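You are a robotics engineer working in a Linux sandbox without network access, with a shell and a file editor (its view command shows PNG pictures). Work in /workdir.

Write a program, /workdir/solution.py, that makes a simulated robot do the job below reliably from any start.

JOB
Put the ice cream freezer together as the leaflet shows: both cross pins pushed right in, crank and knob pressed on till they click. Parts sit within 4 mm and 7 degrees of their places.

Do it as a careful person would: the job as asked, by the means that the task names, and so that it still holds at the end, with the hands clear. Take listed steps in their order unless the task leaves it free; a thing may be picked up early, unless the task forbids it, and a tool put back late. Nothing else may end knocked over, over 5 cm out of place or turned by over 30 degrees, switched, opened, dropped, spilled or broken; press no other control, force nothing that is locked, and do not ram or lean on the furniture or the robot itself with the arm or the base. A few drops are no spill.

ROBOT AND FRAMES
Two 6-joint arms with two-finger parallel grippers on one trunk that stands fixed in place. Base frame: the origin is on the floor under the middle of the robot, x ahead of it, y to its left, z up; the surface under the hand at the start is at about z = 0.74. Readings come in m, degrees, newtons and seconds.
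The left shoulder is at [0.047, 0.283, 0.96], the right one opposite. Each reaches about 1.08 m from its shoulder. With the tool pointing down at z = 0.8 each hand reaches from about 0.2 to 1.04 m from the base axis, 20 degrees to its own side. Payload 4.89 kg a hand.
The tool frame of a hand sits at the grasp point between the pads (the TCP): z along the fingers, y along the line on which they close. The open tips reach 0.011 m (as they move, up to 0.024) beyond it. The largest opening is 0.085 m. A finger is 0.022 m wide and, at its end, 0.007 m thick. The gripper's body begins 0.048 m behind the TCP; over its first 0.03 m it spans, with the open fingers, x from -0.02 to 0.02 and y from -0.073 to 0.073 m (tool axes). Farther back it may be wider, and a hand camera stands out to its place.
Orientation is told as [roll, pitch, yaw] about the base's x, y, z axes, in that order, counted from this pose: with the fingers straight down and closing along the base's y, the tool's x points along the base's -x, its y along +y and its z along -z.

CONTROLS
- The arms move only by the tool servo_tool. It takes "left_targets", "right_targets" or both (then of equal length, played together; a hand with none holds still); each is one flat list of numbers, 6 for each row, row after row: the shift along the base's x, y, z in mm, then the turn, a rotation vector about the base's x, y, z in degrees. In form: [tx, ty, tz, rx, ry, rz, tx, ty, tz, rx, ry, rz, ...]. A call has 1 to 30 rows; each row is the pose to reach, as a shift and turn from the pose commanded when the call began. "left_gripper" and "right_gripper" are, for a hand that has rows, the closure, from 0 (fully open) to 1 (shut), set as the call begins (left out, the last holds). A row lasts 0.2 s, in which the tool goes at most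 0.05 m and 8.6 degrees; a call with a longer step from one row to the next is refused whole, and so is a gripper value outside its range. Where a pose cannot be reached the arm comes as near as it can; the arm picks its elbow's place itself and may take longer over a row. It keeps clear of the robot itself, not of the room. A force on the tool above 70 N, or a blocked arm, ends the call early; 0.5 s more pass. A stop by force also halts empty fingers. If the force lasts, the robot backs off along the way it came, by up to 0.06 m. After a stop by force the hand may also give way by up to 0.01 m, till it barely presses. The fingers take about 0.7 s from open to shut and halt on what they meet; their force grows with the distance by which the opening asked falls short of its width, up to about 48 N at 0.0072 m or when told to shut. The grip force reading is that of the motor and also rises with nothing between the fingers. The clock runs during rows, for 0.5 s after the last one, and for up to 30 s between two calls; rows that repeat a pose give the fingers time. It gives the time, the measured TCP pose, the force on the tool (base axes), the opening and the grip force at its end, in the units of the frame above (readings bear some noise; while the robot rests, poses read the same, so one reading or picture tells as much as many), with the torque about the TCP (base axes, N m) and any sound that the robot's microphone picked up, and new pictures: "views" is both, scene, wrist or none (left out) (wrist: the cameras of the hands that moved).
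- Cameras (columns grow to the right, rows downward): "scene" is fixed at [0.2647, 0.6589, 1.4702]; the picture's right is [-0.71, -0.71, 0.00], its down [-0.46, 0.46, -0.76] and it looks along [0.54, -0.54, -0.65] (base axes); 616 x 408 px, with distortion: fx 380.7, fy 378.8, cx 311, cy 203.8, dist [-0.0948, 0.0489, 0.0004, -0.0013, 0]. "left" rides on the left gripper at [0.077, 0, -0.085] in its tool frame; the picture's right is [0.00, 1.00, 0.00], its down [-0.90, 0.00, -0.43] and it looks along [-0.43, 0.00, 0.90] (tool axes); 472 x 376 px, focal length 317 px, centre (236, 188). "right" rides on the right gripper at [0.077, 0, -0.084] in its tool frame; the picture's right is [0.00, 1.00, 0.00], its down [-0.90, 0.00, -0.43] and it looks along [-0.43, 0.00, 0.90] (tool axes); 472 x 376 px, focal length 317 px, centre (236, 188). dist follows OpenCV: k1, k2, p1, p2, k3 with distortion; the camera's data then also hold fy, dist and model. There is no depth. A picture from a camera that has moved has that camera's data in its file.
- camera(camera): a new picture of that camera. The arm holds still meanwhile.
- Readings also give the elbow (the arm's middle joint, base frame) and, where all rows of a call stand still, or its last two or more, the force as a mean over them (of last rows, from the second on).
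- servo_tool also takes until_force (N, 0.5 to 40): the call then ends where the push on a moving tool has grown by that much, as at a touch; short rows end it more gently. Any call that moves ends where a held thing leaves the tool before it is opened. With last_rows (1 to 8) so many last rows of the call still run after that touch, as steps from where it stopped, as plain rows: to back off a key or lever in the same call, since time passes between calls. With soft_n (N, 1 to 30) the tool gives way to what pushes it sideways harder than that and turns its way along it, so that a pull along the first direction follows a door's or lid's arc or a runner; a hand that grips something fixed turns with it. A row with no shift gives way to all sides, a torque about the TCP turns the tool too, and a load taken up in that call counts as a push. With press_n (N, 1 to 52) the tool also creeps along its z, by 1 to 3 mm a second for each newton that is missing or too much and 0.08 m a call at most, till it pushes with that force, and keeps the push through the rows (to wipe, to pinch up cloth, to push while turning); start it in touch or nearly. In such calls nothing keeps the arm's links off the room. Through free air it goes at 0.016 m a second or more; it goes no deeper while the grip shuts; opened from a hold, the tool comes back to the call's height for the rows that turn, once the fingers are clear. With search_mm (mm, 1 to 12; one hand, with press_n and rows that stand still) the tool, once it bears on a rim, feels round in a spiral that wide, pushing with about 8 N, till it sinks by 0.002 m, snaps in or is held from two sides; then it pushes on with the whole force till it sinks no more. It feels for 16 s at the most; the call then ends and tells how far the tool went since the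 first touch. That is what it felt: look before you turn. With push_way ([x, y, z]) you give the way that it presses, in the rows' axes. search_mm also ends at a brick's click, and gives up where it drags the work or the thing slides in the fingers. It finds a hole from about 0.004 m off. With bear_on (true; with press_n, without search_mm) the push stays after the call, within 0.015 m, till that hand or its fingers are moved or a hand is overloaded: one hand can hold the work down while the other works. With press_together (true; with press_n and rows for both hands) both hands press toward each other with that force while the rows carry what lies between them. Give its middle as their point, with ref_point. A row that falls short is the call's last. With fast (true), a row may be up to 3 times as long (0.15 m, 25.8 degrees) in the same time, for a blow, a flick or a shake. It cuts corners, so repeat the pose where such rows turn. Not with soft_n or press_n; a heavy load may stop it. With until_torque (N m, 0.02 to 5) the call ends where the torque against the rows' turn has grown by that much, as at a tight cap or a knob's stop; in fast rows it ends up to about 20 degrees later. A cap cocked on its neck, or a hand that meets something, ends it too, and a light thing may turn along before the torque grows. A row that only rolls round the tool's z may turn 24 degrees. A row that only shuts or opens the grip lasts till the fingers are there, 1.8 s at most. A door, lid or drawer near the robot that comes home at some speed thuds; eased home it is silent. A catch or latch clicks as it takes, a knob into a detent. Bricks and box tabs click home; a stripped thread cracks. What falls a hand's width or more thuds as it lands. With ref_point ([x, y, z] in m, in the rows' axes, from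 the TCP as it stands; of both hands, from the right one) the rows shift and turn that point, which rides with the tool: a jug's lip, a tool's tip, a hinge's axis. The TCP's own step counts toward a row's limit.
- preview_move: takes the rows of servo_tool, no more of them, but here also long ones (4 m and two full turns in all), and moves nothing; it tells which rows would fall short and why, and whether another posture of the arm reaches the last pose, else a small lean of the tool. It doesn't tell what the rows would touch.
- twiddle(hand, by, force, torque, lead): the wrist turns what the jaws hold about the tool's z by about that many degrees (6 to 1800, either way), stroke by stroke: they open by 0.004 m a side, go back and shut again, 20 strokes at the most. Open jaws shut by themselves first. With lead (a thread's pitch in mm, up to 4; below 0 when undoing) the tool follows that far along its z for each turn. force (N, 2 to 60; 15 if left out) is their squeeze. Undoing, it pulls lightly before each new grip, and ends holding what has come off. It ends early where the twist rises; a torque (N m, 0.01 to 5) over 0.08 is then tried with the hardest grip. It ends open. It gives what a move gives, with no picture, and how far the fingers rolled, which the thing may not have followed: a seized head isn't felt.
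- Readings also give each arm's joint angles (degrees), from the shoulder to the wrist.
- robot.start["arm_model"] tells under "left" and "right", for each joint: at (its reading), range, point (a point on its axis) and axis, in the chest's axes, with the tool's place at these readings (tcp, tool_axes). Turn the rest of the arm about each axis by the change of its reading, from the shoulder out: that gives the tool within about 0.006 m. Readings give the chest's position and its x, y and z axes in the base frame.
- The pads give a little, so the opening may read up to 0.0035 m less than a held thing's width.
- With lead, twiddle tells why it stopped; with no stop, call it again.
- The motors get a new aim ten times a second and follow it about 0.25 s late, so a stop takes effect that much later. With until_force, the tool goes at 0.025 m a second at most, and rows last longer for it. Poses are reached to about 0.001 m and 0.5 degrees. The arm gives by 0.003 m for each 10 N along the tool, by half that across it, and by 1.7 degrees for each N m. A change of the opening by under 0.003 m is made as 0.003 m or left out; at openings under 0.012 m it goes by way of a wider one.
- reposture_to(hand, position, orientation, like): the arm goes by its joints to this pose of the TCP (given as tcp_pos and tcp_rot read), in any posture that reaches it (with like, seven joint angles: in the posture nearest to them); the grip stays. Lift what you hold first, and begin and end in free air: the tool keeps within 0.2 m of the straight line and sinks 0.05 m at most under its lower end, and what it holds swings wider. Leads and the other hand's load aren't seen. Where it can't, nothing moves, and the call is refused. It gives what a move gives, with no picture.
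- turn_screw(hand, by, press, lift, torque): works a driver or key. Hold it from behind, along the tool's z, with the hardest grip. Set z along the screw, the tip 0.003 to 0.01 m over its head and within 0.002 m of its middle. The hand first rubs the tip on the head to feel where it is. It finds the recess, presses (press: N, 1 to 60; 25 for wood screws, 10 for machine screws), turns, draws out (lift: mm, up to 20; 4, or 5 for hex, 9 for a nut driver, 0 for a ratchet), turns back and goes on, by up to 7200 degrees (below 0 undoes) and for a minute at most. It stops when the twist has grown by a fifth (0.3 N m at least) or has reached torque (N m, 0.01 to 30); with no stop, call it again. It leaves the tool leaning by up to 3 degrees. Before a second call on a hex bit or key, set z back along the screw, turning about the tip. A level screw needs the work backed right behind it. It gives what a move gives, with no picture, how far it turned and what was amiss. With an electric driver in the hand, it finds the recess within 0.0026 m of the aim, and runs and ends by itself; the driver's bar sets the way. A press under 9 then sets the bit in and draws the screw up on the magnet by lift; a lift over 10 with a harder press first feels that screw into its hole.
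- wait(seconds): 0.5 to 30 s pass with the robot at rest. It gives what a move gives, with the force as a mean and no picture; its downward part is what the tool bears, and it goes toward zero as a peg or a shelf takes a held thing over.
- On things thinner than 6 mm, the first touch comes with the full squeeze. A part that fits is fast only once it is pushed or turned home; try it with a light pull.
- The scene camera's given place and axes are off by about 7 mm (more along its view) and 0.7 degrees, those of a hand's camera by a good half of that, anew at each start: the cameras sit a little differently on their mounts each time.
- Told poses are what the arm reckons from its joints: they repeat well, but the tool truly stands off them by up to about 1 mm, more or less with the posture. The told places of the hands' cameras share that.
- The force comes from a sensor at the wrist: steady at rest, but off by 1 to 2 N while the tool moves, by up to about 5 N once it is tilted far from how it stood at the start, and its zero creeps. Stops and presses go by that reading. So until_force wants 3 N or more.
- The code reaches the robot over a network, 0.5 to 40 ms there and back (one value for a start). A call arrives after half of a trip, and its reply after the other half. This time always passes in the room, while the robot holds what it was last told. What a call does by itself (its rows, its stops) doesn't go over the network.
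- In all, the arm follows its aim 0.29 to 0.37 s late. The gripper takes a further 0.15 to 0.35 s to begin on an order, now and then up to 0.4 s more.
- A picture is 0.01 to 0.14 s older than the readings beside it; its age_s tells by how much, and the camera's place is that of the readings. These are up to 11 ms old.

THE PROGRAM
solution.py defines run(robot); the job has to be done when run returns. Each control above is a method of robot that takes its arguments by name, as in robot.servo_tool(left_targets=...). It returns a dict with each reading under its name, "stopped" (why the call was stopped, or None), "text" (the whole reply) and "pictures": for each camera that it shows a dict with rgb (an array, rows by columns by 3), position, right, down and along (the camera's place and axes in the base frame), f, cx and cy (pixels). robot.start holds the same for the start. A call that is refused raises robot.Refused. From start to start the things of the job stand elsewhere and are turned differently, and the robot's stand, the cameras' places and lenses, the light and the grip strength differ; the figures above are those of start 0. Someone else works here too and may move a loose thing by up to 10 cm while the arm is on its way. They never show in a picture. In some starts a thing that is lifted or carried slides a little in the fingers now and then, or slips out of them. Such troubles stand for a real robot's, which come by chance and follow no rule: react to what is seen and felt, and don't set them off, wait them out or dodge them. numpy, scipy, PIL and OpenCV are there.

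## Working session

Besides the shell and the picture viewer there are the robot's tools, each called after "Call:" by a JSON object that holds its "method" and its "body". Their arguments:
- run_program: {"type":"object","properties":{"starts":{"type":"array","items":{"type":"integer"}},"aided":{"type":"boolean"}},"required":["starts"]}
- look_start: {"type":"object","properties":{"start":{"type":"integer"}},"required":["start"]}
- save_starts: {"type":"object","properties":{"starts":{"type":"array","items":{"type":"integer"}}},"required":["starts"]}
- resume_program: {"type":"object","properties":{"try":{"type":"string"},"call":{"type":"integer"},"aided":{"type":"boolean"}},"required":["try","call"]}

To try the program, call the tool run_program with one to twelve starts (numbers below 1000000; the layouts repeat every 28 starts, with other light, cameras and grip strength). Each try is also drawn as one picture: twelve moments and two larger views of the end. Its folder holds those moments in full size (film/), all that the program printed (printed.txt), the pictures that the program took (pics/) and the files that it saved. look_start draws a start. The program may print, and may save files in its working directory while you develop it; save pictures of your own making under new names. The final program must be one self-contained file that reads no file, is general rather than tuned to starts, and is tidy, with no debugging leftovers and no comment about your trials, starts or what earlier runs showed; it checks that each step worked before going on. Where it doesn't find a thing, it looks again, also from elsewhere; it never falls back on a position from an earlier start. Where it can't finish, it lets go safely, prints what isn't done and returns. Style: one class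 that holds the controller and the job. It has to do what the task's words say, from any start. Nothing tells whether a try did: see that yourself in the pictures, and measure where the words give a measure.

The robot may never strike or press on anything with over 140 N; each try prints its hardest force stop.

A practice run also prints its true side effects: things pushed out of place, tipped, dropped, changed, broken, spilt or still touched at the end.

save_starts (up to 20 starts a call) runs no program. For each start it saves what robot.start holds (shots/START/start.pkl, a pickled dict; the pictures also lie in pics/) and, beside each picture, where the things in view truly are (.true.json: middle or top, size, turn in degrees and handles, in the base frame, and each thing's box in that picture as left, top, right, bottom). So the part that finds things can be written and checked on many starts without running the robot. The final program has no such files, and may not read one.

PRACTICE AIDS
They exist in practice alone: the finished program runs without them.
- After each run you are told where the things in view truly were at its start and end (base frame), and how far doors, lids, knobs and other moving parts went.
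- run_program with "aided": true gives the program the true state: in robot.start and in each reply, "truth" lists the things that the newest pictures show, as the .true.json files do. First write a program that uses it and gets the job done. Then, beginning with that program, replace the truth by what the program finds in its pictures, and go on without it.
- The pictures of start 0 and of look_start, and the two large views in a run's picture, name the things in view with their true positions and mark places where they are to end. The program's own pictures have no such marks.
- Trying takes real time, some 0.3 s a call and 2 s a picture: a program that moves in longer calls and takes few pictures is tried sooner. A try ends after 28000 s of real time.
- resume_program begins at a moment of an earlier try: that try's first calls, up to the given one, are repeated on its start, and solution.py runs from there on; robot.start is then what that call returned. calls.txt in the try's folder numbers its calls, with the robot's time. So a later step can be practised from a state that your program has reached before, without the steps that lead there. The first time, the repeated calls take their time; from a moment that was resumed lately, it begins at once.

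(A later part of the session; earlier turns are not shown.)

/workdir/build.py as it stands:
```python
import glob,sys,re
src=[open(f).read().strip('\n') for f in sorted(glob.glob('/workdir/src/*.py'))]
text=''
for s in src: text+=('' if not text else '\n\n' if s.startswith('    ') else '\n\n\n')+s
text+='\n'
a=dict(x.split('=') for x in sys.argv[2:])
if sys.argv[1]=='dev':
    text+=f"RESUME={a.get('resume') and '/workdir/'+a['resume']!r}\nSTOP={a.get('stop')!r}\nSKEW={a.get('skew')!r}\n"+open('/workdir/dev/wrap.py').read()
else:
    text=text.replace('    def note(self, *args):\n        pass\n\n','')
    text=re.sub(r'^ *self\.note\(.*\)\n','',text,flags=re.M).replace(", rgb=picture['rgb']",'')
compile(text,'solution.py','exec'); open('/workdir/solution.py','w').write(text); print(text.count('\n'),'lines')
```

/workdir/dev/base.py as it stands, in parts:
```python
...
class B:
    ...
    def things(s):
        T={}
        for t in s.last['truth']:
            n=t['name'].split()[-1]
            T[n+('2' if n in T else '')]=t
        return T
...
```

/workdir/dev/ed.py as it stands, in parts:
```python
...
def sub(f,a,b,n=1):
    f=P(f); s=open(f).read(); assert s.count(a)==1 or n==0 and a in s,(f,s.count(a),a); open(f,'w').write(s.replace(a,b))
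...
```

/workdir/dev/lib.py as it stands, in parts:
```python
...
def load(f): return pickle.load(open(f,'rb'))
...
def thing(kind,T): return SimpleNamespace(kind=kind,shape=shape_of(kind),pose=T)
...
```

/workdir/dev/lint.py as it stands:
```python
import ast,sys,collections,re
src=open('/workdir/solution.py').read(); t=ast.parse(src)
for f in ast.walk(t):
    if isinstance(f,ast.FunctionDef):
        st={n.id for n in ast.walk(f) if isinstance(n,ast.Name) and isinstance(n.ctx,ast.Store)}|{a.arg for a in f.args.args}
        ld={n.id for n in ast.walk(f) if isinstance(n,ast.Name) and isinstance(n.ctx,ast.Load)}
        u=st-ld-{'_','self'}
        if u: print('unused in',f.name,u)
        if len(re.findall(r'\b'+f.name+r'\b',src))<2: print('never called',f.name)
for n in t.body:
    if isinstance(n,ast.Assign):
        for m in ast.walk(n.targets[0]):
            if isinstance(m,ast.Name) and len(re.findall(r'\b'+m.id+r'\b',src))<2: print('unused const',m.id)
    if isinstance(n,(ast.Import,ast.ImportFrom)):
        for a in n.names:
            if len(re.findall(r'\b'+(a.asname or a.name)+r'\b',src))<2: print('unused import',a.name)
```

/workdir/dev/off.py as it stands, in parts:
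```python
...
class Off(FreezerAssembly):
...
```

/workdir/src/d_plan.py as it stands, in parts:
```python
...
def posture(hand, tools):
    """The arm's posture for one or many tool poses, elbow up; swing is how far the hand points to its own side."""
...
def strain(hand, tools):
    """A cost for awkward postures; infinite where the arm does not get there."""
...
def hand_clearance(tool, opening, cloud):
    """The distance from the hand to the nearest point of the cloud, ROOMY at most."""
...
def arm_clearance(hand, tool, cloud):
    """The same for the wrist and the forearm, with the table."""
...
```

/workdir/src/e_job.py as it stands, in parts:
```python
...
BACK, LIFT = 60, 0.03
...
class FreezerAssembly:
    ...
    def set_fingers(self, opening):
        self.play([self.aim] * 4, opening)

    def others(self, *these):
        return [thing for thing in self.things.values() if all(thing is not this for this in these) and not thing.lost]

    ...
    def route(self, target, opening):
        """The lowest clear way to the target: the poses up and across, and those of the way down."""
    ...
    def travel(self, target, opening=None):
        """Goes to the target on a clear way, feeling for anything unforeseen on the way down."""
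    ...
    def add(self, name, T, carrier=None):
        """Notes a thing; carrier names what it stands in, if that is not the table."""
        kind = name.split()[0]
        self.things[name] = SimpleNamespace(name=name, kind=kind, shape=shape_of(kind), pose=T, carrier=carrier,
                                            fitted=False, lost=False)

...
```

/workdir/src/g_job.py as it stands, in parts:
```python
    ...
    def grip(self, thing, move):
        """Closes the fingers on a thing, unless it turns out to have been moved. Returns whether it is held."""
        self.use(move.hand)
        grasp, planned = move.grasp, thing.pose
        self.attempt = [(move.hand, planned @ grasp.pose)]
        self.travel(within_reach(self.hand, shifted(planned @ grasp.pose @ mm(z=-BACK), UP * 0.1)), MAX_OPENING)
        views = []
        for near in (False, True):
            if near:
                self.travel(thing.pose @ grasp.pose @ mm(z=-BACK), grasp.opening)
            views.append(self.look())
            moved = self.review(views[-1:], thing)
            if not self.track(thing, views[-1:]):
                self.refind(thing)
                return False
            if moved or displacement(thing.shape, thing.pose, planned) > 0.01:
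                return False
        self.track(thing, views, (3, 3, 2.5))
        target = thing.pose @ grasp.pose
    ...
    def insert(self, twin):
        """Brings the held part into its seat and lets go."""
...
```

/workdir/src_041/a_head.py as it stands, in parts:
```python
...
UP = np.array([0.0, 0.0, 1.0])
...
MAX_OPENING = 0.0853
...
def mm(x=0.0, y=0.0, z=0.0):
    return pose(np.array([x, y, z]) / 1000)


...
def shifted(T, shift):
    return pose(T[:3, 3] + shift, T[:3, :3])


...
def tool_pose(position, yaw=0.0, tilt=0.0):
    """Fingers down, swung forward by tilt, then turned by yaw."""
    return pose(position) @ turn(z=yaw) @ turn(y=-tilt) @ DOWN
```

```bash
cd /workdir/dev && cat off.py | head -60; cat > u.py <<'E'
from off import *
state,snap,n=pickle.load(open('../runs/045_start112/state_217.pkl','rb'))
j=Off(); 
for name,(T,f,l,c) in snap.items():
    j.add(name,T,c); vars(j.things[name]).update(fitted=f,lost=l)
j.table=state['table']
j.hand='left'
j.aim=tool_pose((0.822,-0.0421,0.9299),-159,0)
tg=tool_pose((0.835,-0.047,0.770+0.06),-159,0)
cloud=j.cloud(j.others())
for op in (MAX_OPENING,0.0346):
    print(op,[ (round(hand_clearance(T,op,cloud),4),round(arm_clearance('left',T,cloud),4),round(float(strain('left',T)),2), round(float(posture('left',T).span),3), round(float(posture('left',T).roll))) for T in (j.aim,shifted(tg,UP*0.05),tg,shifted(tg,-UP*0.06))])
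    try: print(len(j.route(tg,op)[1]))
    except Exception as e: print(e)
E
python u.py
```

```text
# offline stub of the robot with perfect perception
from lib import *
import json
exec(''.join(open(f).read() for f in sorted(glob.glob('/workdir/src/[e-z]_*.py'))))
def rpy(T): return Rotation.from_matrix(T[:3,:3]@DOWN[:3,:3].T).as_euler('xyz',degrees=True)
def desc(T): return f"({T[0,3]:.2f},{T[1,3]:.2f} lean {np.degrees(np.arccos(-T[2,2].clip(-1,1))):.0f} yaw {rpy(T)[2]:.0f})"
VERB=os.environ.get('V')
class Off(FreezerAssembly):
    def __init__(s):
        st={'pictures':{h:dict(right=[1,0,0],down=[0,1,0],along=[0,0,1],position=[0,0,0]) for h in SIDE}}
        s.reading=st
        for h in SIDE: s.put(h,tool_pose((0.42,0.6*SIDE[h],1.12)),MAX_OPENING)
        super().__init__(SimpleNamespace(start=st,Refused=ZeroDivisionError)); s.rows=0; s.log=[]; s.want=None
    def put(s,h,T,w): s.reading.update({h+'_tcp_pos':T[:3,3],h+'_tcp_rot':rpy(T),h+'_width':w,h+'_wrist_force':[0,0,0],'stopped':None})
    def play(s,poses,opening=None,**k):
        if not poses: return False
        w=s.opening if opening is None else opening
        if opening==0 and s.want: w=s.want.width-0.0007
        for a,b in zip([s.aim]+poses,poses): assert gap(a,b)[0]<=50 and gap(a,b)[1]<=8.6,gap(a,b)
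        if posture(s.hand,np.array(poses)).span.max()>0.814: s.log.append('OUT OF REACH')
        s.rows+=len(poses); s.put(s.hand,poses[-1],w); s.aim=poses[-1]
        if 'press_n' in k: s.clicked=True
        if s.load: s.load.pose=s.tool@s.in_hand
        return w==0 and k.get('until_force')==6
    def look(s): return SimpleNamespace(tool=s.aim,camera=s.aim@mm(77,0,-85)@turn(y=-25.5))
    def review(s,*a): pass
    def survey(s,*a): return []
    def track(s,*a,**k): return True
    def find_label(s,*a): return True
    def standing_out(s,*a): return 0.0
    def locate(s,t): t.lost=False
    def measure_load(s,*a): pass
    def take_stock(s): pass
    def grip(s,t,m,*a,**k): s.want=m.grasp; r=super().grip(t,m,*a,**k); s.want=None; return r
    def drag(s,t):
        s.log.append('DRAG '+t.name)
        try: super().drag(t)
        finally: t.lost=False
        if t.kind in('pin','paddle') and t.pose[2,:3]@t.shape.rests[0][2,:3]<0.9 and abs(t.pose[2,1])<0.9 or t.kind=='pin' and t.pose[2,2]>0.9:
            t.pose=shifted(turn(z=s.chance.uniform(0,360))@t.shape.rests[0],np.r_[apply(t.pose,t.shape.middle)[:2],TABLE]) if t.kind=='pin' else levelled(t.shape,t.pose@turn(z=90),TABLE)
    def note(s,*a):
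        if a[0]=='plan': s.log.append(f'{a[1]}[{a[4][0]}{a[2]} {a[3]:.1f}]'+(desc(a[5])+desc(a[6]) if VERB else ''))
        if a[0]=='site': s.log.append(f'site{a[1].round(2)}{a[2] or ""}')
def fit(shape,T,*a,**k): return T
def agreement(*a): return 1,1
def from_state(f):
    state,snap,n=load(f); j=Off(); j.table=state['table']
    for name,(T,fitted,lost,c) in snap.items(): j.add(name,T,c if isinstance(c,str) else None); vars(j.things[name]).update(fitted=fitted,lost=lost)
    return j
0.0853 [(np.float64(0.025), 0.025, inf, 0.809, -136), (np.float64(0.0163), 0.025, inf, 0.811, -136), (np.float64(0.0), 0.025, 2.35, 0.803, -136), (np.float64(0.0027), np.float64(0.0069), 1.64, 0.797, -136)]
no clear way there
0.0346 [(np.float64(0.025), 0.025, inf, 0.809, -136), (np.float64(0.025), 0.025, inf, 0.811, -136), (np.float64(0.0137), 0.025, 2.35, 0.803, -136), (np.float64(0.0046), np.float64(0.0069), 1.64, 0.797, -136)]
3
```

```bash
cd /workdir && python - <<'E'
import sys; sys.path.insert(0,'dev')
from ed import *
sub('g',"""                self.travel(thing.pose @ grasp.pose @ mm(z=-BACK), grasp.opening)
""","""                self.set_fingers(grasp.opening)
                self.travel(thing.pose @ grasp.pose @ mm(z=-BACK))
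""")
E
grep -n "set_fingers(grasp.opening)" src/g_job.py; grep -n "self.travel(.*, 0)" src/*.py; python build.py dev resume=runs/045_start115/state_191.pkl
```

```text
12:                self.set_fingers(grasp.opening)
src/g_job.py:147:        self.travel(shifted(tool, UP * 0.02), 0)
src/g_job.py:296:        self.travel(shifted(tool, way * 0.02), 0)
2010 lines
```

Call:
{"method": "resume_program", "body": {"try": "045_start115", "call": 191, "aided": true}}

```text
start 115: the program ran to its end; ended at 768 s after 201 calls; force stops 0; side effects: none; picture: runs/048_start115/film.png
truly, at the start (base frame, m): ice cream freezer tub middle [0.931, 0.033, 0.828], turned -4.0 degrees; cream can middle [0.701, 0.295, 0.798], turned 78.0 degrees; freezer dasher middle [0.727, 0.098, 0.831], turned 29.0 degrees; beech paddle middle [0.857, 0.324, 0.804], turned -79.0 degrees; beech paddle middle [0.912, 0.334, 0.804], turned -79.0 degrees; can lid middle [0.941, 0.197, 0.756], turned -74.0 degrees; crank frame middle [0.937, -0.379, 0.752], turned 69.0 degrees; cross pin middle [0.679, -0.091, 0.748], turned -163.0 degrees; cross pin middle [0.785, -0.255, 0.748], turned -93.0 degrees; freezer crank middle [0.925, -0.201, 0.752], turned 140.0 degrees; crank knob middle [0.718, -0.346, 0.753], turned -76.0 degrees
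truly, at the end (base frame, m): ice cream freezer tub middle [0.754, 0.06, 0.828], turned -88.0 degrees; cream can middle [0.754, 0.061, 0.812], turned 39.0 degrees; can lid middle [0.753, 0.061, 0.878], turned -66.0 degrees; crank frame middle [0.753, 0.06, 0.91], turned 92.0 degrees; cross pin middle [0.739, 0.148, 0.906], turned -90.0 degrees; cross pin middle [0.744, -0.027, 0.906], turned -89.0 degrees; freezer crank middle [0.755, 0.029, 0.939], turned -88.0 degrees; crank knob middle [0.756, -0.005, 0.954], turned -164.0 degrees
Trying again: the pin 2 slipped out
Trying again: the arm fell short
The freezer is put together.
calls 392 pics 66 t 768 cpu 22 MB 174
```

```bash
cd /workdir && grep -E "insert|pressed|!!!|plan|=====|seek" runs/048_start115/log.txt | cut -c1-170; n=$(grep "fell short" runs/048_start115/log.txt | head -1 | cut -d' ' -f1); grep -B14 -A10 "fell short" runs/048_start115/log.txt | cut -c1-220
```

```text
191 ===== install pin 1 call 191 cpu 1.46
191 plan pin 1 0 2.58 left <673 -70 768 lean10 yaw-72> <719 150 925 lean10 yaw0>
212 insert pin 1 1.09
215 ===== install pin 2 call 215 cpu 3.66
215 plan pin 2 0 1.54 right <760 -253 768 lean0 yaw-3> <715 -27 925 lean0 yaw-0>
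230 !!!! RuntimeError('the pin 2 slipped out')
234 plan pin 2 0 1.53 right <760 -253 767 lean0 yaw-3> <715 -26 925 lean0 yaw-0>
255 insert pin 2 1.06
261 pressed pin 2 -0.33 False
267 ===== install crank call 267 cpu 7.67
267 plan crank 2 17.69 right <951 -218 769 lean10 yaw50> <733 -240 769 lean10 yaw-30>
285 plan crank 1 11.00 right <743 -246 768 lean40 yaw-32> <743 -255 774 lean50 yaw30>
302 plan crank 0 1.42 right <756 -247 773 lean0 yaw-60> <753 61 955 lean0 yaw92>
324 insert crank 2.67
326 !!!! RuntimeError('the arm fell short')
337 pressed crank -0.32 True
339 ===== install knob call 339 cpu 16.66
339 plan knob 1 10.68 right <713 -323 766 lean45 yaw105> <874 -275 787 lean40 yaw-0>
357 plan knob 0 -0.25 right <885 -275 791 lean0 yaw-1> <756 -5 982 lean0 yaw17>
375 insert knob 20.84
381 insert knob 1.31
387 pressed knob -0.07 True
389 ===== inspect call 389 cpu 21.66
318 load crank 0.58 | err [-0.0 0.4 1.6] y-88 t2 z944
318 track tub 0.87 0.58 [-0.4 0.3 0.0 0.1 0.0 0.0] | err [0.4 1.5 -0.1] y-88 t0 z740
318 track frame 0.50 0.58 [0.0 0.1 -0.2 0.0 0.0 -0.0] | err [0.4 1.7 0.9] y92 t0 z898
   [319] r2 u4 p 752.9 63.7 980.3 r 0 11 92 F -0 1 0 w25.6  
   [320] r7 u4 s1 p 752.9 63.6 958.3 r 0 11 92 F -0 1 1 w25.6 TOUCH 
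   [321] r2 u4 s1 p 752.9 63.6 958.3 r 0 11 92 F 0 1 2 w25.6 TOUCH 
   [322] r2 u4 s1 p 752.9 63.6 958.3 r 0 11 92 F -0 1 2 w25.6 TOUCH 
   [323] r2 u10 s1 p 752.9 63.6 958.2 r -0 11 92 F -0 1 9 w25.6  
324 load crank 0.59 | err [0.7 1.1 1.5] y-88 t0 z924
324 track tub 0.89 0.49 [0.2 -0.1 0.1 0.0 -0.1 0.0] | err [0.4 1.3 -0.1] y-88 t0 z740
324 track frame 0.52 0.50 [0.0 -0.1 -0.0 0.1 0.0 -0.0] | err [1.4 0.4 1.0] y92 t0 z898
324 insert crank 2.67
   [325] r4 g0.61 p 752.9 63.6 958.3 r 0 11 92 F 0 1 0 w33.2  
   [326] r6  p 751.5 72.1 1002.6 r -0 11 92 F 0 0 0 w33.2  {'right hand out of reach, approached as far as the arm can': 'row 5 (row 5: joint 3 at its end (1 is at the shoulder); short by 0.011 m and 0.0 degrees)'}
326 !!!! RuntimeError('the arm fell short')
   [327] r14 g0.00 p 658.1 15.7 1087.8 r -0 -0 25 F 0 0 -0 w84.8  
   [329] r13 g0.00 p 773.2 -44.9 1087.4 r 0 -0 100 F 0 1 -0 w84.8  
330 track tub 0.92 1.60 [0.1 0.6 -0.6 0.2 0.0 0.0] | err [0.6 1.4 -0.7] y-88 t0 z740
331 track tub 0.89 0.84 [-0.2 0.0 0.4 -0.0 0.1 0.0] | err [0.6 1.5 -0.3] y-88 t0 z740
331 seated crank 0.81 1.00 2.42 | err [0.2 0.6 1.1] y-88 t0 z924
   [332] r13 g1.00 p 741.2 55.7 1087.1 r -0 0 15 F -0 1 0 w0.0  
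   [333] r3 u12 g1.00 p 753.3 62.1 992.5 r -0 0 15 F 0 1 0 w0.0  
   [334] r3 u6 p 753.9 61.8 971.3 r -0 0 15 F -0 -0 2 w0.0 TOUCH 
   [335] r8 p12 p 754.0 61.8 971.1 r -0 -0 15 F -0 -0 10 w0.0 T-0.05 0.05 0.00  
   [336] r8 p22 p 754.1 61.9 970.9 r -0 -0 15 F -1 -1 20 w0.0 T-0.06 0.10 0.01  
```

```bash
cd /workdir && ls runs/045_start111; for r in 041_start95 043_start108 045_start111 045_start116; do echo "== $r"; cat runs/$r/printed.txt | tail -4; grep -B7 "slipped out" runs/$r/log.txt 2>/dev/null | tail -12 | cut -c1-200; done; cat dev/slips.py
```

```text
calls.txt
film
film.png
log.txt
pics
printed.txt
records.pkl
solution.py
state_114.pkl
state_135.pkl
state_24.pkl
state_361.pkl
state_383.pkl
state_408.pkl
state_442.pkl
state_465.pkl
state_513.pkl
state_70.pkl
state_92.pkl
== 041_start95
Trying again: the knob slipped out
Stopped (the knob is nowhere in sight). Not done: knob.
== 043_start108
Trying again: the knob slipped out
The freezer is put together.
calls 344 pics 122 t 662 cpu 99 MB 244
   [327] r4 g1.00 p 729.3 -373.9 790.6 r 0 -0 -18 F 0 1 0 w27.2  
327 closed 27.20 28.00
328 gripped 0.96 [-0.1 -0.1 0.2 -0.0 0.0 -2.0]
   [329] r5  p 729.5 -374.0 820.2 r 0 -0 -18 F 1 0 -0 w27.2  
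330 load knob 0.95 | err [-1.8 0.4 0.6] y-30 t0 z770
   [331] r22  p 736.1 -5.1 1033.3 r -0 0 19 F 1 0 0 w0.0  the held thing left the tool {'heard': 'thud'}
   [332] r4  p 736.1 -5.6 1073.3 r 0 0 18 F 0 1 -0 w0.0  {'heard': 'thud'}
332 !!!! RuntimeError('the knob slipped out')
== 045_start111
Trying again: the paddle 2 does not go in
Trying again: the knob slipped out
Stopped (the knob is nowhere in sight). Not done: knob.
calls 585 pics 203 t 1020 cpu 123 MB 315
   [146] l18  p 760.6 148.9 1046.0 r -1 -30 1 F 0 -0 1 w0.0  the held thing left the tool {'heard': 'thud'}
   [147] l4  p 760.5 148.5 1085.7 r -1 -30 1 F -0 -0 -0 w0.0  
147 !!!! RuntimeError('the paddle 2 slipped out')
--
   [521] r4 g1.00 p 663.6 -366.3 761.7 r 0 65 -62 F 2 0 -1 w27.8  
521 closed 27.80 28.00
522 gripped 0.94 [0.3 -0.6 0.3 -0.0 -0.0 0.0]
   [523] r5  p 663.8 -366.4 791.7 r 0 65 -62 F 1 1 -2 w27.8  
524 load knob 0.99 | err [-0.1 1.9 1.4] y115 t84 z767
   [525] r26  p 663.6 -366.4 1008.5 r 0 65 -62 F 2 2 -1 w0.0  the held thing left the tool {'heard': 'thud'}
   [526] r4  p 663.6 -366.5 1048.1 r 0 65 -62 F 2 2 -2 w0.0  {'heard': 'thud, thud'}
526 !!!! RuntimeError('the knob slipped out')
== 045_start116
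Trying again: the crank slipped out
Trying again: the knob slipped out
Stopped (the knob is nowhere in sight). Not done: knob.
calls 505 pics 184 t 975 cpu 116 MB 315
   [358] r30  p 781.5 -244.2 1003.6 r -0 -10 -78 F -0 -1 0 w0.0  the held thing left the tool {'heard': 'thud'}
   [359] r4  p 782.0 -244.1 1043.5 r -0 -10 -78 F -1 -1 -0 w0.0  
359 !!!! RuntimeError('the crank slipped out')
--
   [440] r4 g1.00 p 730.7 -270.4 790.8 r 0 0 -4 F -1 -0 1 w27.6  
440 closed 27.60 28.00
441 gripped 0.92 [-0.1 0.1 0.2 0.0 0.1 -1.6]
   [442] r5  p 730.6 -270.3 820.8 r 0 0 -4 F -0 0 -0 w27.6  
443 load knob 0.85 | err [-0.5 -0.3 0.5] y-179 t0 z770
   [444] r19  p 730.7 -270.1 960.9 r 0 0 -4 F -1 0 -0 w0.0  the held thing left the tool {'heard': 'thud, thud'}
   [445] r3  p 730.7 -270.1 1000.7 r 0 0 -4 F -1 -0 0 w0.0  {'heard': 'thud'}
445 !!!! RuntimeError('the knob slipped out')
import glob,re,collections
out=collections.defaultdict(list)
for f in sorted(glob.glob('runs/*/log.txt')):
    L=open(f).read().split('\n')
    for i,l in enumerate(L):
        m=re.search(r"!!!! RuntimeError\('the (.*) slipped out",l)
        if not m: continue
        name=m.group(1); t=None; seek=None
        for l2 in L[i+1:i+140]:
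            if seek is None and f'seek {name} ' in l2: seek=l2.split(name)[1].split()[0]
            m2=re.search(rf'(track|seated) {name} .* t(\d+) z(-?\d+)',l2)
            if m2: t=(m2.group(2),m2.group(3)); break
        out[name.split()[0]].append(f"{f.split('/')[1].replace('_start','/')}:t{t and t[0]},z{t and t[1]},s{seek}")
for k,v in out.items(): print(k,len(v),' '.join(v),'\n')
```

View /workdir/runs/045_start116/film.png

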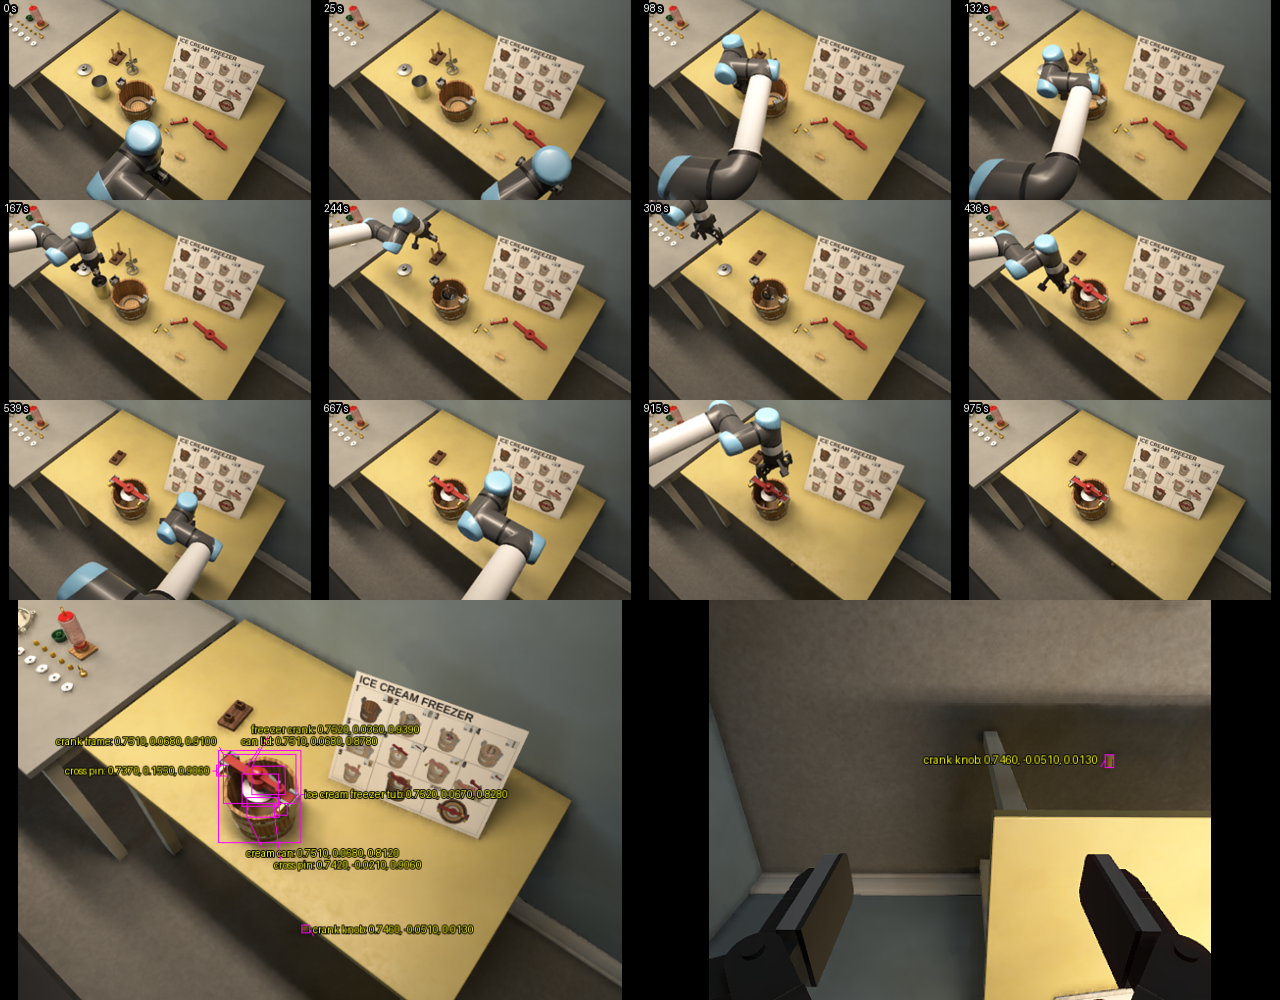

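```bash
cd /workdir && python build.py final && awk 'length>120' solution.py | head; python dev/lint.py; grep -nE "note|debug|open\(|pickle|truth" solution.py | head; cp -r src src_049; cp solution.py final_049.py
```

```text
1883 lines
never called __init__
```

Call:
{"method": "run_program", "body": {"starts": [118,119,120,121,122,123,124,125,126,127]}}

```text
start 118: the program ran to its end; ended at 784 s after 433 calls; force stops 0; side effects: none; picture: runs/049_start118/film.png
truly, at the start (base frame, m): ice cream freezer tub middle [0.84, 0.048, 0.828], turned 16.0 degrees; cream can middle [0.767, 0.233, 0.798], turned 11.0 degrees; freezer dasher middle [0.999, 0.305, 0.831], turned -149.0 degrees; beech paddle middle [0.842, 0.343, 0.804], turned -99.0 degrees; beech paddle middle [0.898, 0.334, 0.804], turned -99.0 degrees; can lid middle [0.712, 0.35, 0.756], turned -74.0 degrees; crank frame middle [0.818, -0.396, 0.752], turned -84.0 degrees; cross pin middle [0.689, -0.133, 0.748], turned -138.0 degrees; cross pin middle [0.752, -0.286, 0.748], turned 4.0 degrees; freezer crank middle [0.804, -0.176, 0.752], turned 122.0 degrees; crank knob middle [0.698, -0.365, 0.753], turned -103.0 degrees; paddle holder middle [0.87, 0.338, 0.758], turned -99.0 degrees
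truly, at the end (base frame, m): ice cream freezer tub middle [0.733, 0.051, 0.828], turned -89.0 degrees; cream can middle [0.733, 0.052, 0.812], turned -52.0 degrees; can lid middle [0.734, 0.052, 0.878], turned -119.0 degrees; crank frame middle [0.733, 0.051, 0.91], turned 91.0 degrees; cross pin middle [0.723, -0.037, 0.906], turned -89.0 degrees; cross pin middle [0.719, 0.139, 0.906], turned -91.0 degrees; freezer crank middle [0.733, 0.02, 0.939], turned -91.0 degrees; crank knob middle [0.733, -0.014, 0.954], turned 146.0 degrees
Trying again: the arm fell short
Trying again: the knob does not go in
The freezer is put together.

start 119: the program ran to its end; ended at 737 s after 387 calls; force stops 0; side effects: none; picture: runs/049_start119/film.png
truly, at the start (base frame, m): ice cream freezer tub middle [0.842, -0.111, 0.828], turned 77.0 degrees; cream can middle [0.632, -0.029, 0.798], turned 153.0 degrees; freezer dasher middle [0.874, 0.086, 0.831], turned -98.0 degrees; beech paddle middle [0.88, 0.241, 0.804], turned -95.0 degrees; beech paddle middle [0.936, 0.235, 0.804], turned -95.0 degrees; can lid middle [0.693, 0.193, 0.756], turned -133.0 degrees; crank frame middle [0.689, -0.563, 0.752], turned -71.0 degrees; cross pin middle [0.693, -0.177, 0.748], turned 168.0 degrees; cross pin middle [0.714, -0.293, 0.748], turned 31.0 degrees; freezer crank middle [0.723, -0.4, 0.752], turned 2.0 degrees; crank knob middle [0.634, -0.416, 0.753], turned 40.0 degrees
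truly, at the end (base frame, m): ice cream freezer tub middle [0.721, -0.06, 0.828], turned -90.0 degrees; cream can middle [0.721, -0.059, 0.812], turned 134.0 degrees; can lid middle [0.72, -0.059, 0.878], turned -165.0 degrees; crank frame middle [0.721, -0.06, 0.91], turned 90.0 degrees; cross pin middle [0.709, 0.028, 0.906], turned -90.0 degrees; cross pin middle [0.709, -0.148, 0.906], turned -90.0 degrees; freezer crank middle [0.72, -0.091, 0.939], turned -90.0 degrees; crank knob middle [0.721, -0.125, 0.954], turned -51.0 degrees
The freezer is put together.

start 120: the program ran to its end; ended at 790 s after 419 calls; force stops 0; side effects: none; picture: runs/049_start120/film.png
truly, at the start (base frame, m): ice cream freezer tub middle [0.86, 0.05, 0.828], turned -82.0 degrees; cream can middle [0.732, 0.282, 0.798], turned -5.0 degrees; freezer dasher middle [0.873, 0.301, 0.831], turned -8.0 degrees; beech paddle middle [0.955, 0.401, 0.804], turned -102.0 degrees; beech paddle middle [1.01, 0.39, 0.804], turned -102.0 degrees; can lid middle [0.779, 0.524, 0.756], turned -112.0 degrees; crank frame middle [0.73, -0.228, 0.752], turned -178.0 degrees; cross pin middle [0.664, 0.022, 0.748], turned 25.0 degrees; cross pin middle [0.717, -0.155, 0.748], turned -31.0 degrees; freezer crank middle [0.857, -0.13, 0.752], turned 2.0 degrees; crank knob middle [0.833, -0.344, 0.753], turned -20.0 degrees
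truly, at the end (base frame, m): ice cream freezer tub middle [0.721, 0.04, 0.828], turned -90.0 degrees; cream can middle [0.721, 0.041, 0.812], turned -49.0 degrees; can lid middle [0.722, 0.041, 0.878], turned -162.0 degrees; crank frame middle [0.721, 0.04, 0.91], turned -90.0 degrees; cross pin middle [0.708, 0.128, 0.906], turned -90.0 degrees; cross pin middle [0.708, -0.048, 0.906], turned -90.0 degrees; freezer crank middle [0.722, 0.008, 0.939], turned -89.0 degrees; crank knob middle [0.723, -0.026, 0.954], turned 138.0 degrees
Trying again: the pin 1 slipped out
Trying again: the knob slipped out
The freezer is put together.

start 121: the program ran to its end; ended at 975 s after 601 calls; force stops 0; side effects: none; picture: runs/049_start121/film.png
truly, at the start (base frame, m): ice cream freezer tub middle [0.829, -0.004, 0.828], turned 178.0 degrees; cream can middle [0.767, 0.271, 0.798], turned 5.0 degrees; freezer dasher middle [0.868, 0.159, 0.831], turned 154.0 degrees; beech paddle middle [0.869, 0.298, 0.804], turned -118.0 degrees; beech paddle middle [0.919, 0.272, 0.804], turned -118.0 degrees; can lid middle [0.766, 0.466, 0.756], turned -152.0 degrees; crank frame middle [0.925, -0.211, 0.752], turned -83.0 degrees; cross pin middle [0.655, -0.047, 0.748], turned 12.0 degrees; cross pin middle [0.677, -0.115, 0.748], turned 108.0 degrees; freezer crank middle [0.806, -0.209, 0.756], turned -105.0 degrees; crank knob middle [0.693, -0.227, 0.753], turned 120.0 degrees
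truly, at the end (base frame, m): ice cream freezer tub middle [0.722, 0.0, 0.828], turned -90.0 degrees; cream can middle [0.722, -0.001, 0.812], turned 30.0 degrees; freezer dasher middle [0.704, 0.274, 0.774], turned 62.0 degrees; beech paddle middle [0.869, 0.298, 0.804], turned -118.0 degrees; beech paddle middle [0.919, 0.272, 0.804], turned -118.0 degrees; can lid middle [0.766, 0.466, 0.756], turned -152.0 degrees; crank frame middle [0.925, -0.211, 0.752], turned -83.0 degrees; cross pin middle [0.729, -0.411, 0.748], turned -90.0 degrees; cross pin middle [0.735, -0.32, 0.748], turned 90.0 degrees; freezer crank middle [0.806, -0.209, 0.756], turned -105.0 degrees; crank knob middle [0.693, -0.227, 0.753], turned 120.0 degrees
Trying again: the can slipped out
Trying again: the can slipped out
Trying again: the dasher does not go in
Trying again: the dasher does not go in
Trying again: the dasher does not go in
Trying again: the dasher does not go in
Trying again: the dasher does not go in
Trying again: the dasher slipped out
Trying again: the fingers met something on the way to the dasher
Trying again: the dasher slipped out
Trying again: the dasher slipped out
Stopped (too many attempts). Not done: dasher, paddle 1, paddle 2, lid, frame, pin 1, pin 2, crank, knob.

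start 122: the program ran to its end; ended at 748 s after 420 calls; force stops 0; side effects: none; picture: runs/049_start122/film.png
truly, at the start (base frame, m): ice cream freezer tub middle [0.775, 0.104, 0.828], turned 40.0 degrees; cream can middle [1.003, 0.141, 0.798], turned -92.0 degrees; freezer dasher middle [0.976, 0.338, 0.831], turned -156.0 degrees; beech paddle middle [0.824, 0.463, 0.804], turned -95.0 degrees; beech paddle middle [0.88, 0.458, 0.804], turned -95.0 degrees; can lid middle [0.703, 0.503, 0.756], turned 94.0 degrees; crank frame middle [0.922, -0.172, 0.752], turned -92.0 degrees; cross pin middle [0.763, -0.087, 0.748], turned 87.0 degrees; cross pin middle [0.667, -0.098, 0.748], turned -82.0 degrees; freezer crank middle [0.855, -0.124, 0.752], turned -89.0 degrees; crank knob middle [0.723, -0.292, 0.753], turned 67.0 degrees
truly, at the end (base frame, m): ice cream freezer tub middle [0.734, 0.111, 0.828], turned -92.0 degrees; cream can middle [0.734, 0.111, 0.812], turned -137.0 degrees; can lid middle [0.735, 0.112, 0.878], turned 45.0 degrees; crank frame middle [0.735, 0.111, 0.91], turned 88.0 degrees; cross pin middle [0.725, 0.199, 0.906], turned -92.0 degrees; cross pin middle [0.72, 0.024, 0.906], turned -92.0 degrees; freezer crank middle [0.734, 0.08, 0.939], turned -91.0 degrees; crank knob middle [0.733, 0.046, 0.954], turned -144.0 degrees
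Trying again: the pin 1 does not go in
The freezer is put together.

start 123: the program ran to its end; ended at 725 s after 378 calls; force stops 0; side effects: none; picture: runs/049_start123/film.png
truly, at the start (base frame, m): ice cream freezer tub middle [0.922, 0.174, 0.828], turned 162.0 degrees; cream can middle [0.712, 0.167, 0.798], turned 145.0 degrees; freezer dasher middle [0.998, 0.368, 0.831], turned 119.0 degrees; beech paddle middle [0.764, 0.38, 0.804], turned -77.0 degrees; beech paddle middle [0.818, 0.392, 0.804], turned -77.0 degrees; can lid middle [0.806, 0.513, 0.756], turned 160.0 degrees; crank frame middle [0.791, -0.37, 0.752], turned 158.0 degrees; cross pin middle [0.733, 0.034, 0.748], turned 84.0 degrees; cross pin middle [0.731, -0.048, 0.748], turned -93.0 degrees; freezer crank middle [0.785, -0.129, 0.752], turned 156.0 degrees; crank knob middle [0.697, -0.228, 0.762], turned -62.0 degrees; paddle holder middle [0.791, 0.386, 0.758], turned -77.0 degrees
truly, at the end (base frame, m): ice cream freezer tub middle [0.753, 0.109, 0.828], turned -90.0 degrees; cream can middle [0.752, 0.109, 0.812], turned 172.0 degrees; can lid middle [0.752, 0.109, 0.878], turned 105.0 degrees; crank frame middle [0.752, 0.108, 0.91], turned -90.0 degrees; cross pin middle [0.74, 0.021, 0.906], turned -90.0 degrees; cross pin middle [0.741, 0.196, 0.906], turned -90.0 degrees; freezer crank middle [0.752, 0.077, 0.939], turned -90.0 degrees; crank knob middle [0.752, 0.043, 0.954], turned -44.0 degrees
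The freezer is put together.

start 124: the program ran to its end; ended at 602 s after 329 calls; force stops 0; side effects: none; picture: runs/049_start124/film.png
truly, at the start (base frame, m): ice cream freezer tub middle [0.961, 0.065, 0.828], turned 105.0 degrees; cream can middle [0.697, 0.036, 0.798], turned 81.0 degrees; freezer dasher middle [0.775, -0.075, 0.831], turned -51.0 degrees; beech paddle middle [0.901, 0.329, 0.804], turned -75.0 degrees; beech paddle middle [0.955, 0.344, 0.804], turned -75.0 degrees; can lid middle [0.766, 0.19, 0.756], turned -81.0 degrees; crank frame middle [0.802, -0.357, 0.752], turned -7.0 degrees; cross pin middle [0.787, 0.003, 0.748], turned 95.0 degrees; cross pin middle [0.744, -0.279, 0.748], turned 91.0 degrees; freezer crank middle [0.847, -0.225, 0.752], turned -33.0 degrees; crank knob middle [0.655, -0.359, 0.753], turned 27.0 degrees
truly, at the end (base frame, m): ice cream freezer tub middle [0.722, -0.04, 0.828], turned -90.0 degrees; cream can middle [0.722, -0.041, 0.812], turned 60.0 degrees; freezer dasher middle [0.722, -0.041, 0.849], turned -94.0 degrees; beech paddle middle [0.713, -0.027, 0.812], turned -94.0 degrees; can lid middle [0.766, 0.19, 0.756], turned -81.0 degrees; crank frame middle [0.802, -0.357, 0.752], turned -7.0 degrees; cross pin middle [0.646, 0.18, 0.748], turned 120.0 degrees; cross pin middle [0.744, -0.279, 0.748], turned 91.0 degrees; freezer crank middle [0.847, -0.225, 0.752], turned -33.0 degrees; crank knob middle [0.655, -0.359, 0.753], turned 27.0 degrees
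Trying again: there is no way to take the paddle 2
Stopped (the paddle 2 is nowhere in sight). Not done: paddle 2, lid, frame, pin 1, pin 2, crank, knob.

start 125: the program ran to its end; ended at 724 s after 399 calls; force stops 0; side effects: none; picture: runs/049_start125/film.png
truly, at the start (base frame, m): ice cream freezer tub middle [0.858, -0.074, 0.828], turned 3.0 degrees; cream can middle [0.64, 0.083, 0.798], turned 32.0 degrees; freezer dasher middle [0.886, 0.345, 0.831], turned -51.0 degrees; beech paddle middle [0.834, 0.087, 0.804], turned -57.0 degrees; beech paddle middle [0.881, 0.117, 0.804], turned -57.0 degrees; can lid middle [0.727, 0.315, 0.756], turned -84.0 degrees; crank frame middle [0.893, -0.375, 0.752], turned -101.0 degrees; cross pin middle [0.695, -0.142, 0.748], turned -150.0 degrees; cross pin middle [0.73, -0.241, 0.748], turned 136.0 degrees; freezer crank middle [0.816, -0.275, 0.756], turned -91.0 degrees; crank knob middle [0.746, -0.374, 0.753], turned -39.0 degrees; paddle holder middle [0.857, 0.102, 0.758], turned -57.0 degrees
truly, at the end (base frame, m): ice cream freezer tub middle [0.699, -0.018, 0.828], turned -90.0 degrees; cream can middle [0.699, -0.017, 0.812], turned 48.0 degrees; can lid middle [0.699, -0.017, 0.878], turned -106.0 degrees; crank frame middle [0.699, -0.018, 0.91], turned -90.0 degrees; cross pin middle [0.687, -0.105, 0.906], turned -90.0 degrees; cross pin middle [0.688, 0.07, 0.906], turned -90.0 degrees; freezer crank middle [0.699, -0.049, 0.939], turned -90.0 degrees; crank knob middle [0.699, -0.083, 0.954], turned -63.0 degrees
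Trying again: the can slipped out
The freezer is put together.

start 126: the program ran to its end; ended at 669 s after 346 calls; force stops 0; side effects: none; picture: runs/049_start126/film.png
truly, at the start (base frame, m): ice cream freezer tub middle [0.782, 0.07, 0.828], turned -179.0 degrees; cream can middle [0.69, 0.233, 0.798], turned -113.0 degrees; freezer dasher middle [0.747, 0.512, 0.831], turned 117.0 degrees; beech paddle middle [0.88, 0.38, 0.804], turned -99.0 degrees; beech paddle middle [0.935, 0.372, 0.804], turned -99.0 degrees; can lid middle [0.939, 0.227, 0.756], turned -12.0 degrees; crank frame middle [0.877, -0.191, 0.752], turned -93.0 degrees; cross pin middle [0.686, -0.067, 0.748], turned 100.0 degrees; cross pin middle [0.685, -0.146, 0.748], turned -63.0 degrees; freezer crank middle [0.759, -0.237, 0.752], turned -51.0 degrees; crank knob middle [0.665, -0.303, 0.753], turned 168.0 degrees; paddle holder middle [0.908, 0.376, 0.758], turned -99.0 degrees
truly, at the end (base frame, m): ice cream freezer tub middle [0.771, 0.06, 0.828], turned -90.0 degrees; cream can middle [0.771, 0.061, 0.812], turned -106.0 degrees; can lid middle [0.77, 0.061, 0.878], turned -29.0 degrees; crank frame middle [0.77, 0.06, 0.91], turned -90.0 degrees; cross pin middle [0.758, 0.148, 0.906], turned -90.0 degrees; cross pin middle [0.76, -0.028, 0.906], turned -88.0 degrees; freezer crank middle [0.77, 0.028, 0.939], turned -90.0 degrees; crank knob middle [0.771, -0.006, 0.954], turned -168.0 degrees
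The freezer is put together.

start 127: the program ran to its end; ended at 632 s after 340 calls; force stops 0; side effects: none; picture: runs/049_start127/film.png
truly, at the start (base frame, m): ice cream freezer tub middle [0.841, 0.021, 0.828], turned -85.0 degrees; cream can middle [0.716, 0.209, 0.798], turned -89.0 degrees; freezer dasher middle [1.0, 0.111, 0.831], turned -154.0 degrees; beech paddle middle [0.855, 0.31, 0.804], turned -112.0 degrees; beech paddle middle [0.906, 0.289, 0.804], turned -112.0 degrees; can lid middle [0.677, 0.35, 0.756], turned -178.0 degrees; crank frame middle [0.914, -0.296, 0.752], turned 67.0 degrees; cross pin middle [0.665, -0.02, 0.748], turned -122.0 degrees; cross pin middle [0.655, -0.187, 0.748], turned 99.0 degrees; freezer crank middle [0.778, -0.147, 0.752], turned 167.0 degrees; crank knob middle [0.767, -0.29, 0.762], turned -97.0 degrees
truly, at the end (base frame, m): ice cream freezer tub middle [0.761, 0.079, 0.828], turned -91.0 degrees; cream can middle [0.761, 0.079, 0.812], turned -121.0 degrees; can lid middle [0.761, 0.079, 0.878], turned 143.0 degrees; crank frame middle [0.761, 0.079, 0.91], turned 89.0 degrees; cross pin middle [0.748, -0.009, 0.906], turned -91.0 degrees; cross pin middle [0.75, 0.167, 0.906], turned -91.0 degrees; freezer crank middle [0.761, 0.047, 0.939], turned -90.0 degrees; crank knob middle [0.761, 0.013, 0.954], turned -72.0 degrees
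The freezer is put together.
```

View /workdir/runs/049_start121/film.png

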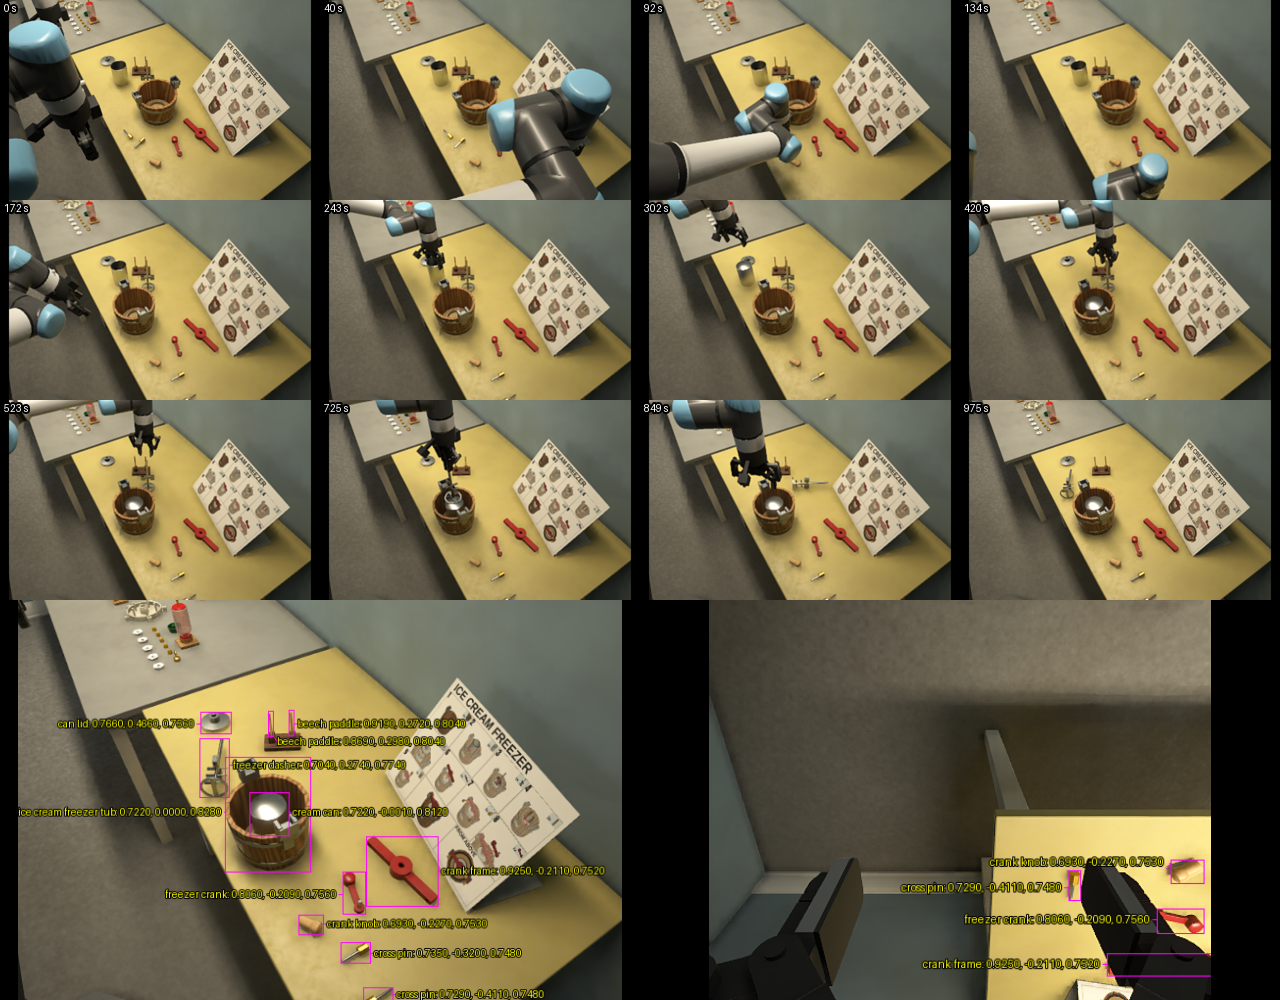

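```bash
cd /workdir
ls runs/049_start121 runs/049_start121/pics | head -20; head -c 1500 runs/049_start121/calls.txt
```

```text
runs/049_start121:
calls.txt
film
film.png
pics
printed.txt
solution.py

runs/049_start121/pics:
000_left.json
000_left.png
000_right.json
000_right.png
000_scene.json
000_scene.png
004_left.json
004_left.png
007_left.json
007_left.png
010_left.json
1 2.9 s servo_tool
2 5.1 s servo_tool
3 5.2 s camera
4 7.0 s servo_tool
5 9.3 s servo_tool
6 9.3 s camera
7 11.4 s servo_tool
8 11.4 s camera
9 14.8 s servo_tool
10 14.8 s camera
11 19.9 s servo_tool
12 19.9 s camera
13 23.5 s servo_tool
14 25.7 s servo_tool
15 25.8 s camera
16 27.5 s servo_tool
17 29.7 s servo_tool
18 29.7 s camera
19 31.8 s servo_tool
20 31.8 s camera
21 35.1 s servo_tool
22 35.2 s camera
23 40.3 s servo_tool
24 40.4 s camera
25 72.7 s servo_tool
26 78.2 s servo_tool
27 78.3 s camera
28 80.8 s servo_tool
29 81.6 s servo_tool
30 86.3 s servo_tool
31 86.3 s camera
32 89.8 s servo_tool
33 91.9 s servo_tool
34 91.9 s camera
35 93.6 s servo_tool
36 93.6 s camera
37 96.2 s servo_tool
38 97.7 s servo_tool
39 97.7 s camera
40 100.0 s servo_tool
41 101.8 s servo_tool
42 103.4 s servo_tool
43 103.5 s camera
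44 108.4 s servo_tool
45 111.1 s servo_tool
46 111.1 s camera
47 113.2 s servo_tool
48 114.1 s servo_tool
49 118.7 s servo_tool
50 118.8 s camera
51 122.3 s servo_tool
52 124.3 s servo_tool
53 124.3 s camera
54 126.0 s servo_tool
55 126.1 s camera
56 130.1 s servo_tool
57 131.6 s servo_tool
58 131.6 s camera
59 133.8 s servo_tool
60 135.7 s servo_tool
61 137.3 s servo_tool
62 137.3 s camera
63 141.1 s servo_tool
64 141.1 s camera
65 143.5 s servo_tool
66 144.4 s servo_tool
67 149.1 s servo_tool
68 149.1 s camera
69 152.8 s servo_tool
70 154.8 s servo_tool
71 154.8 s camera
72 156.7 s servo_tool
73 156.8 s camera
74 161.9 s servo_tool
75 161.9 s camera
76 164.4 s s
```

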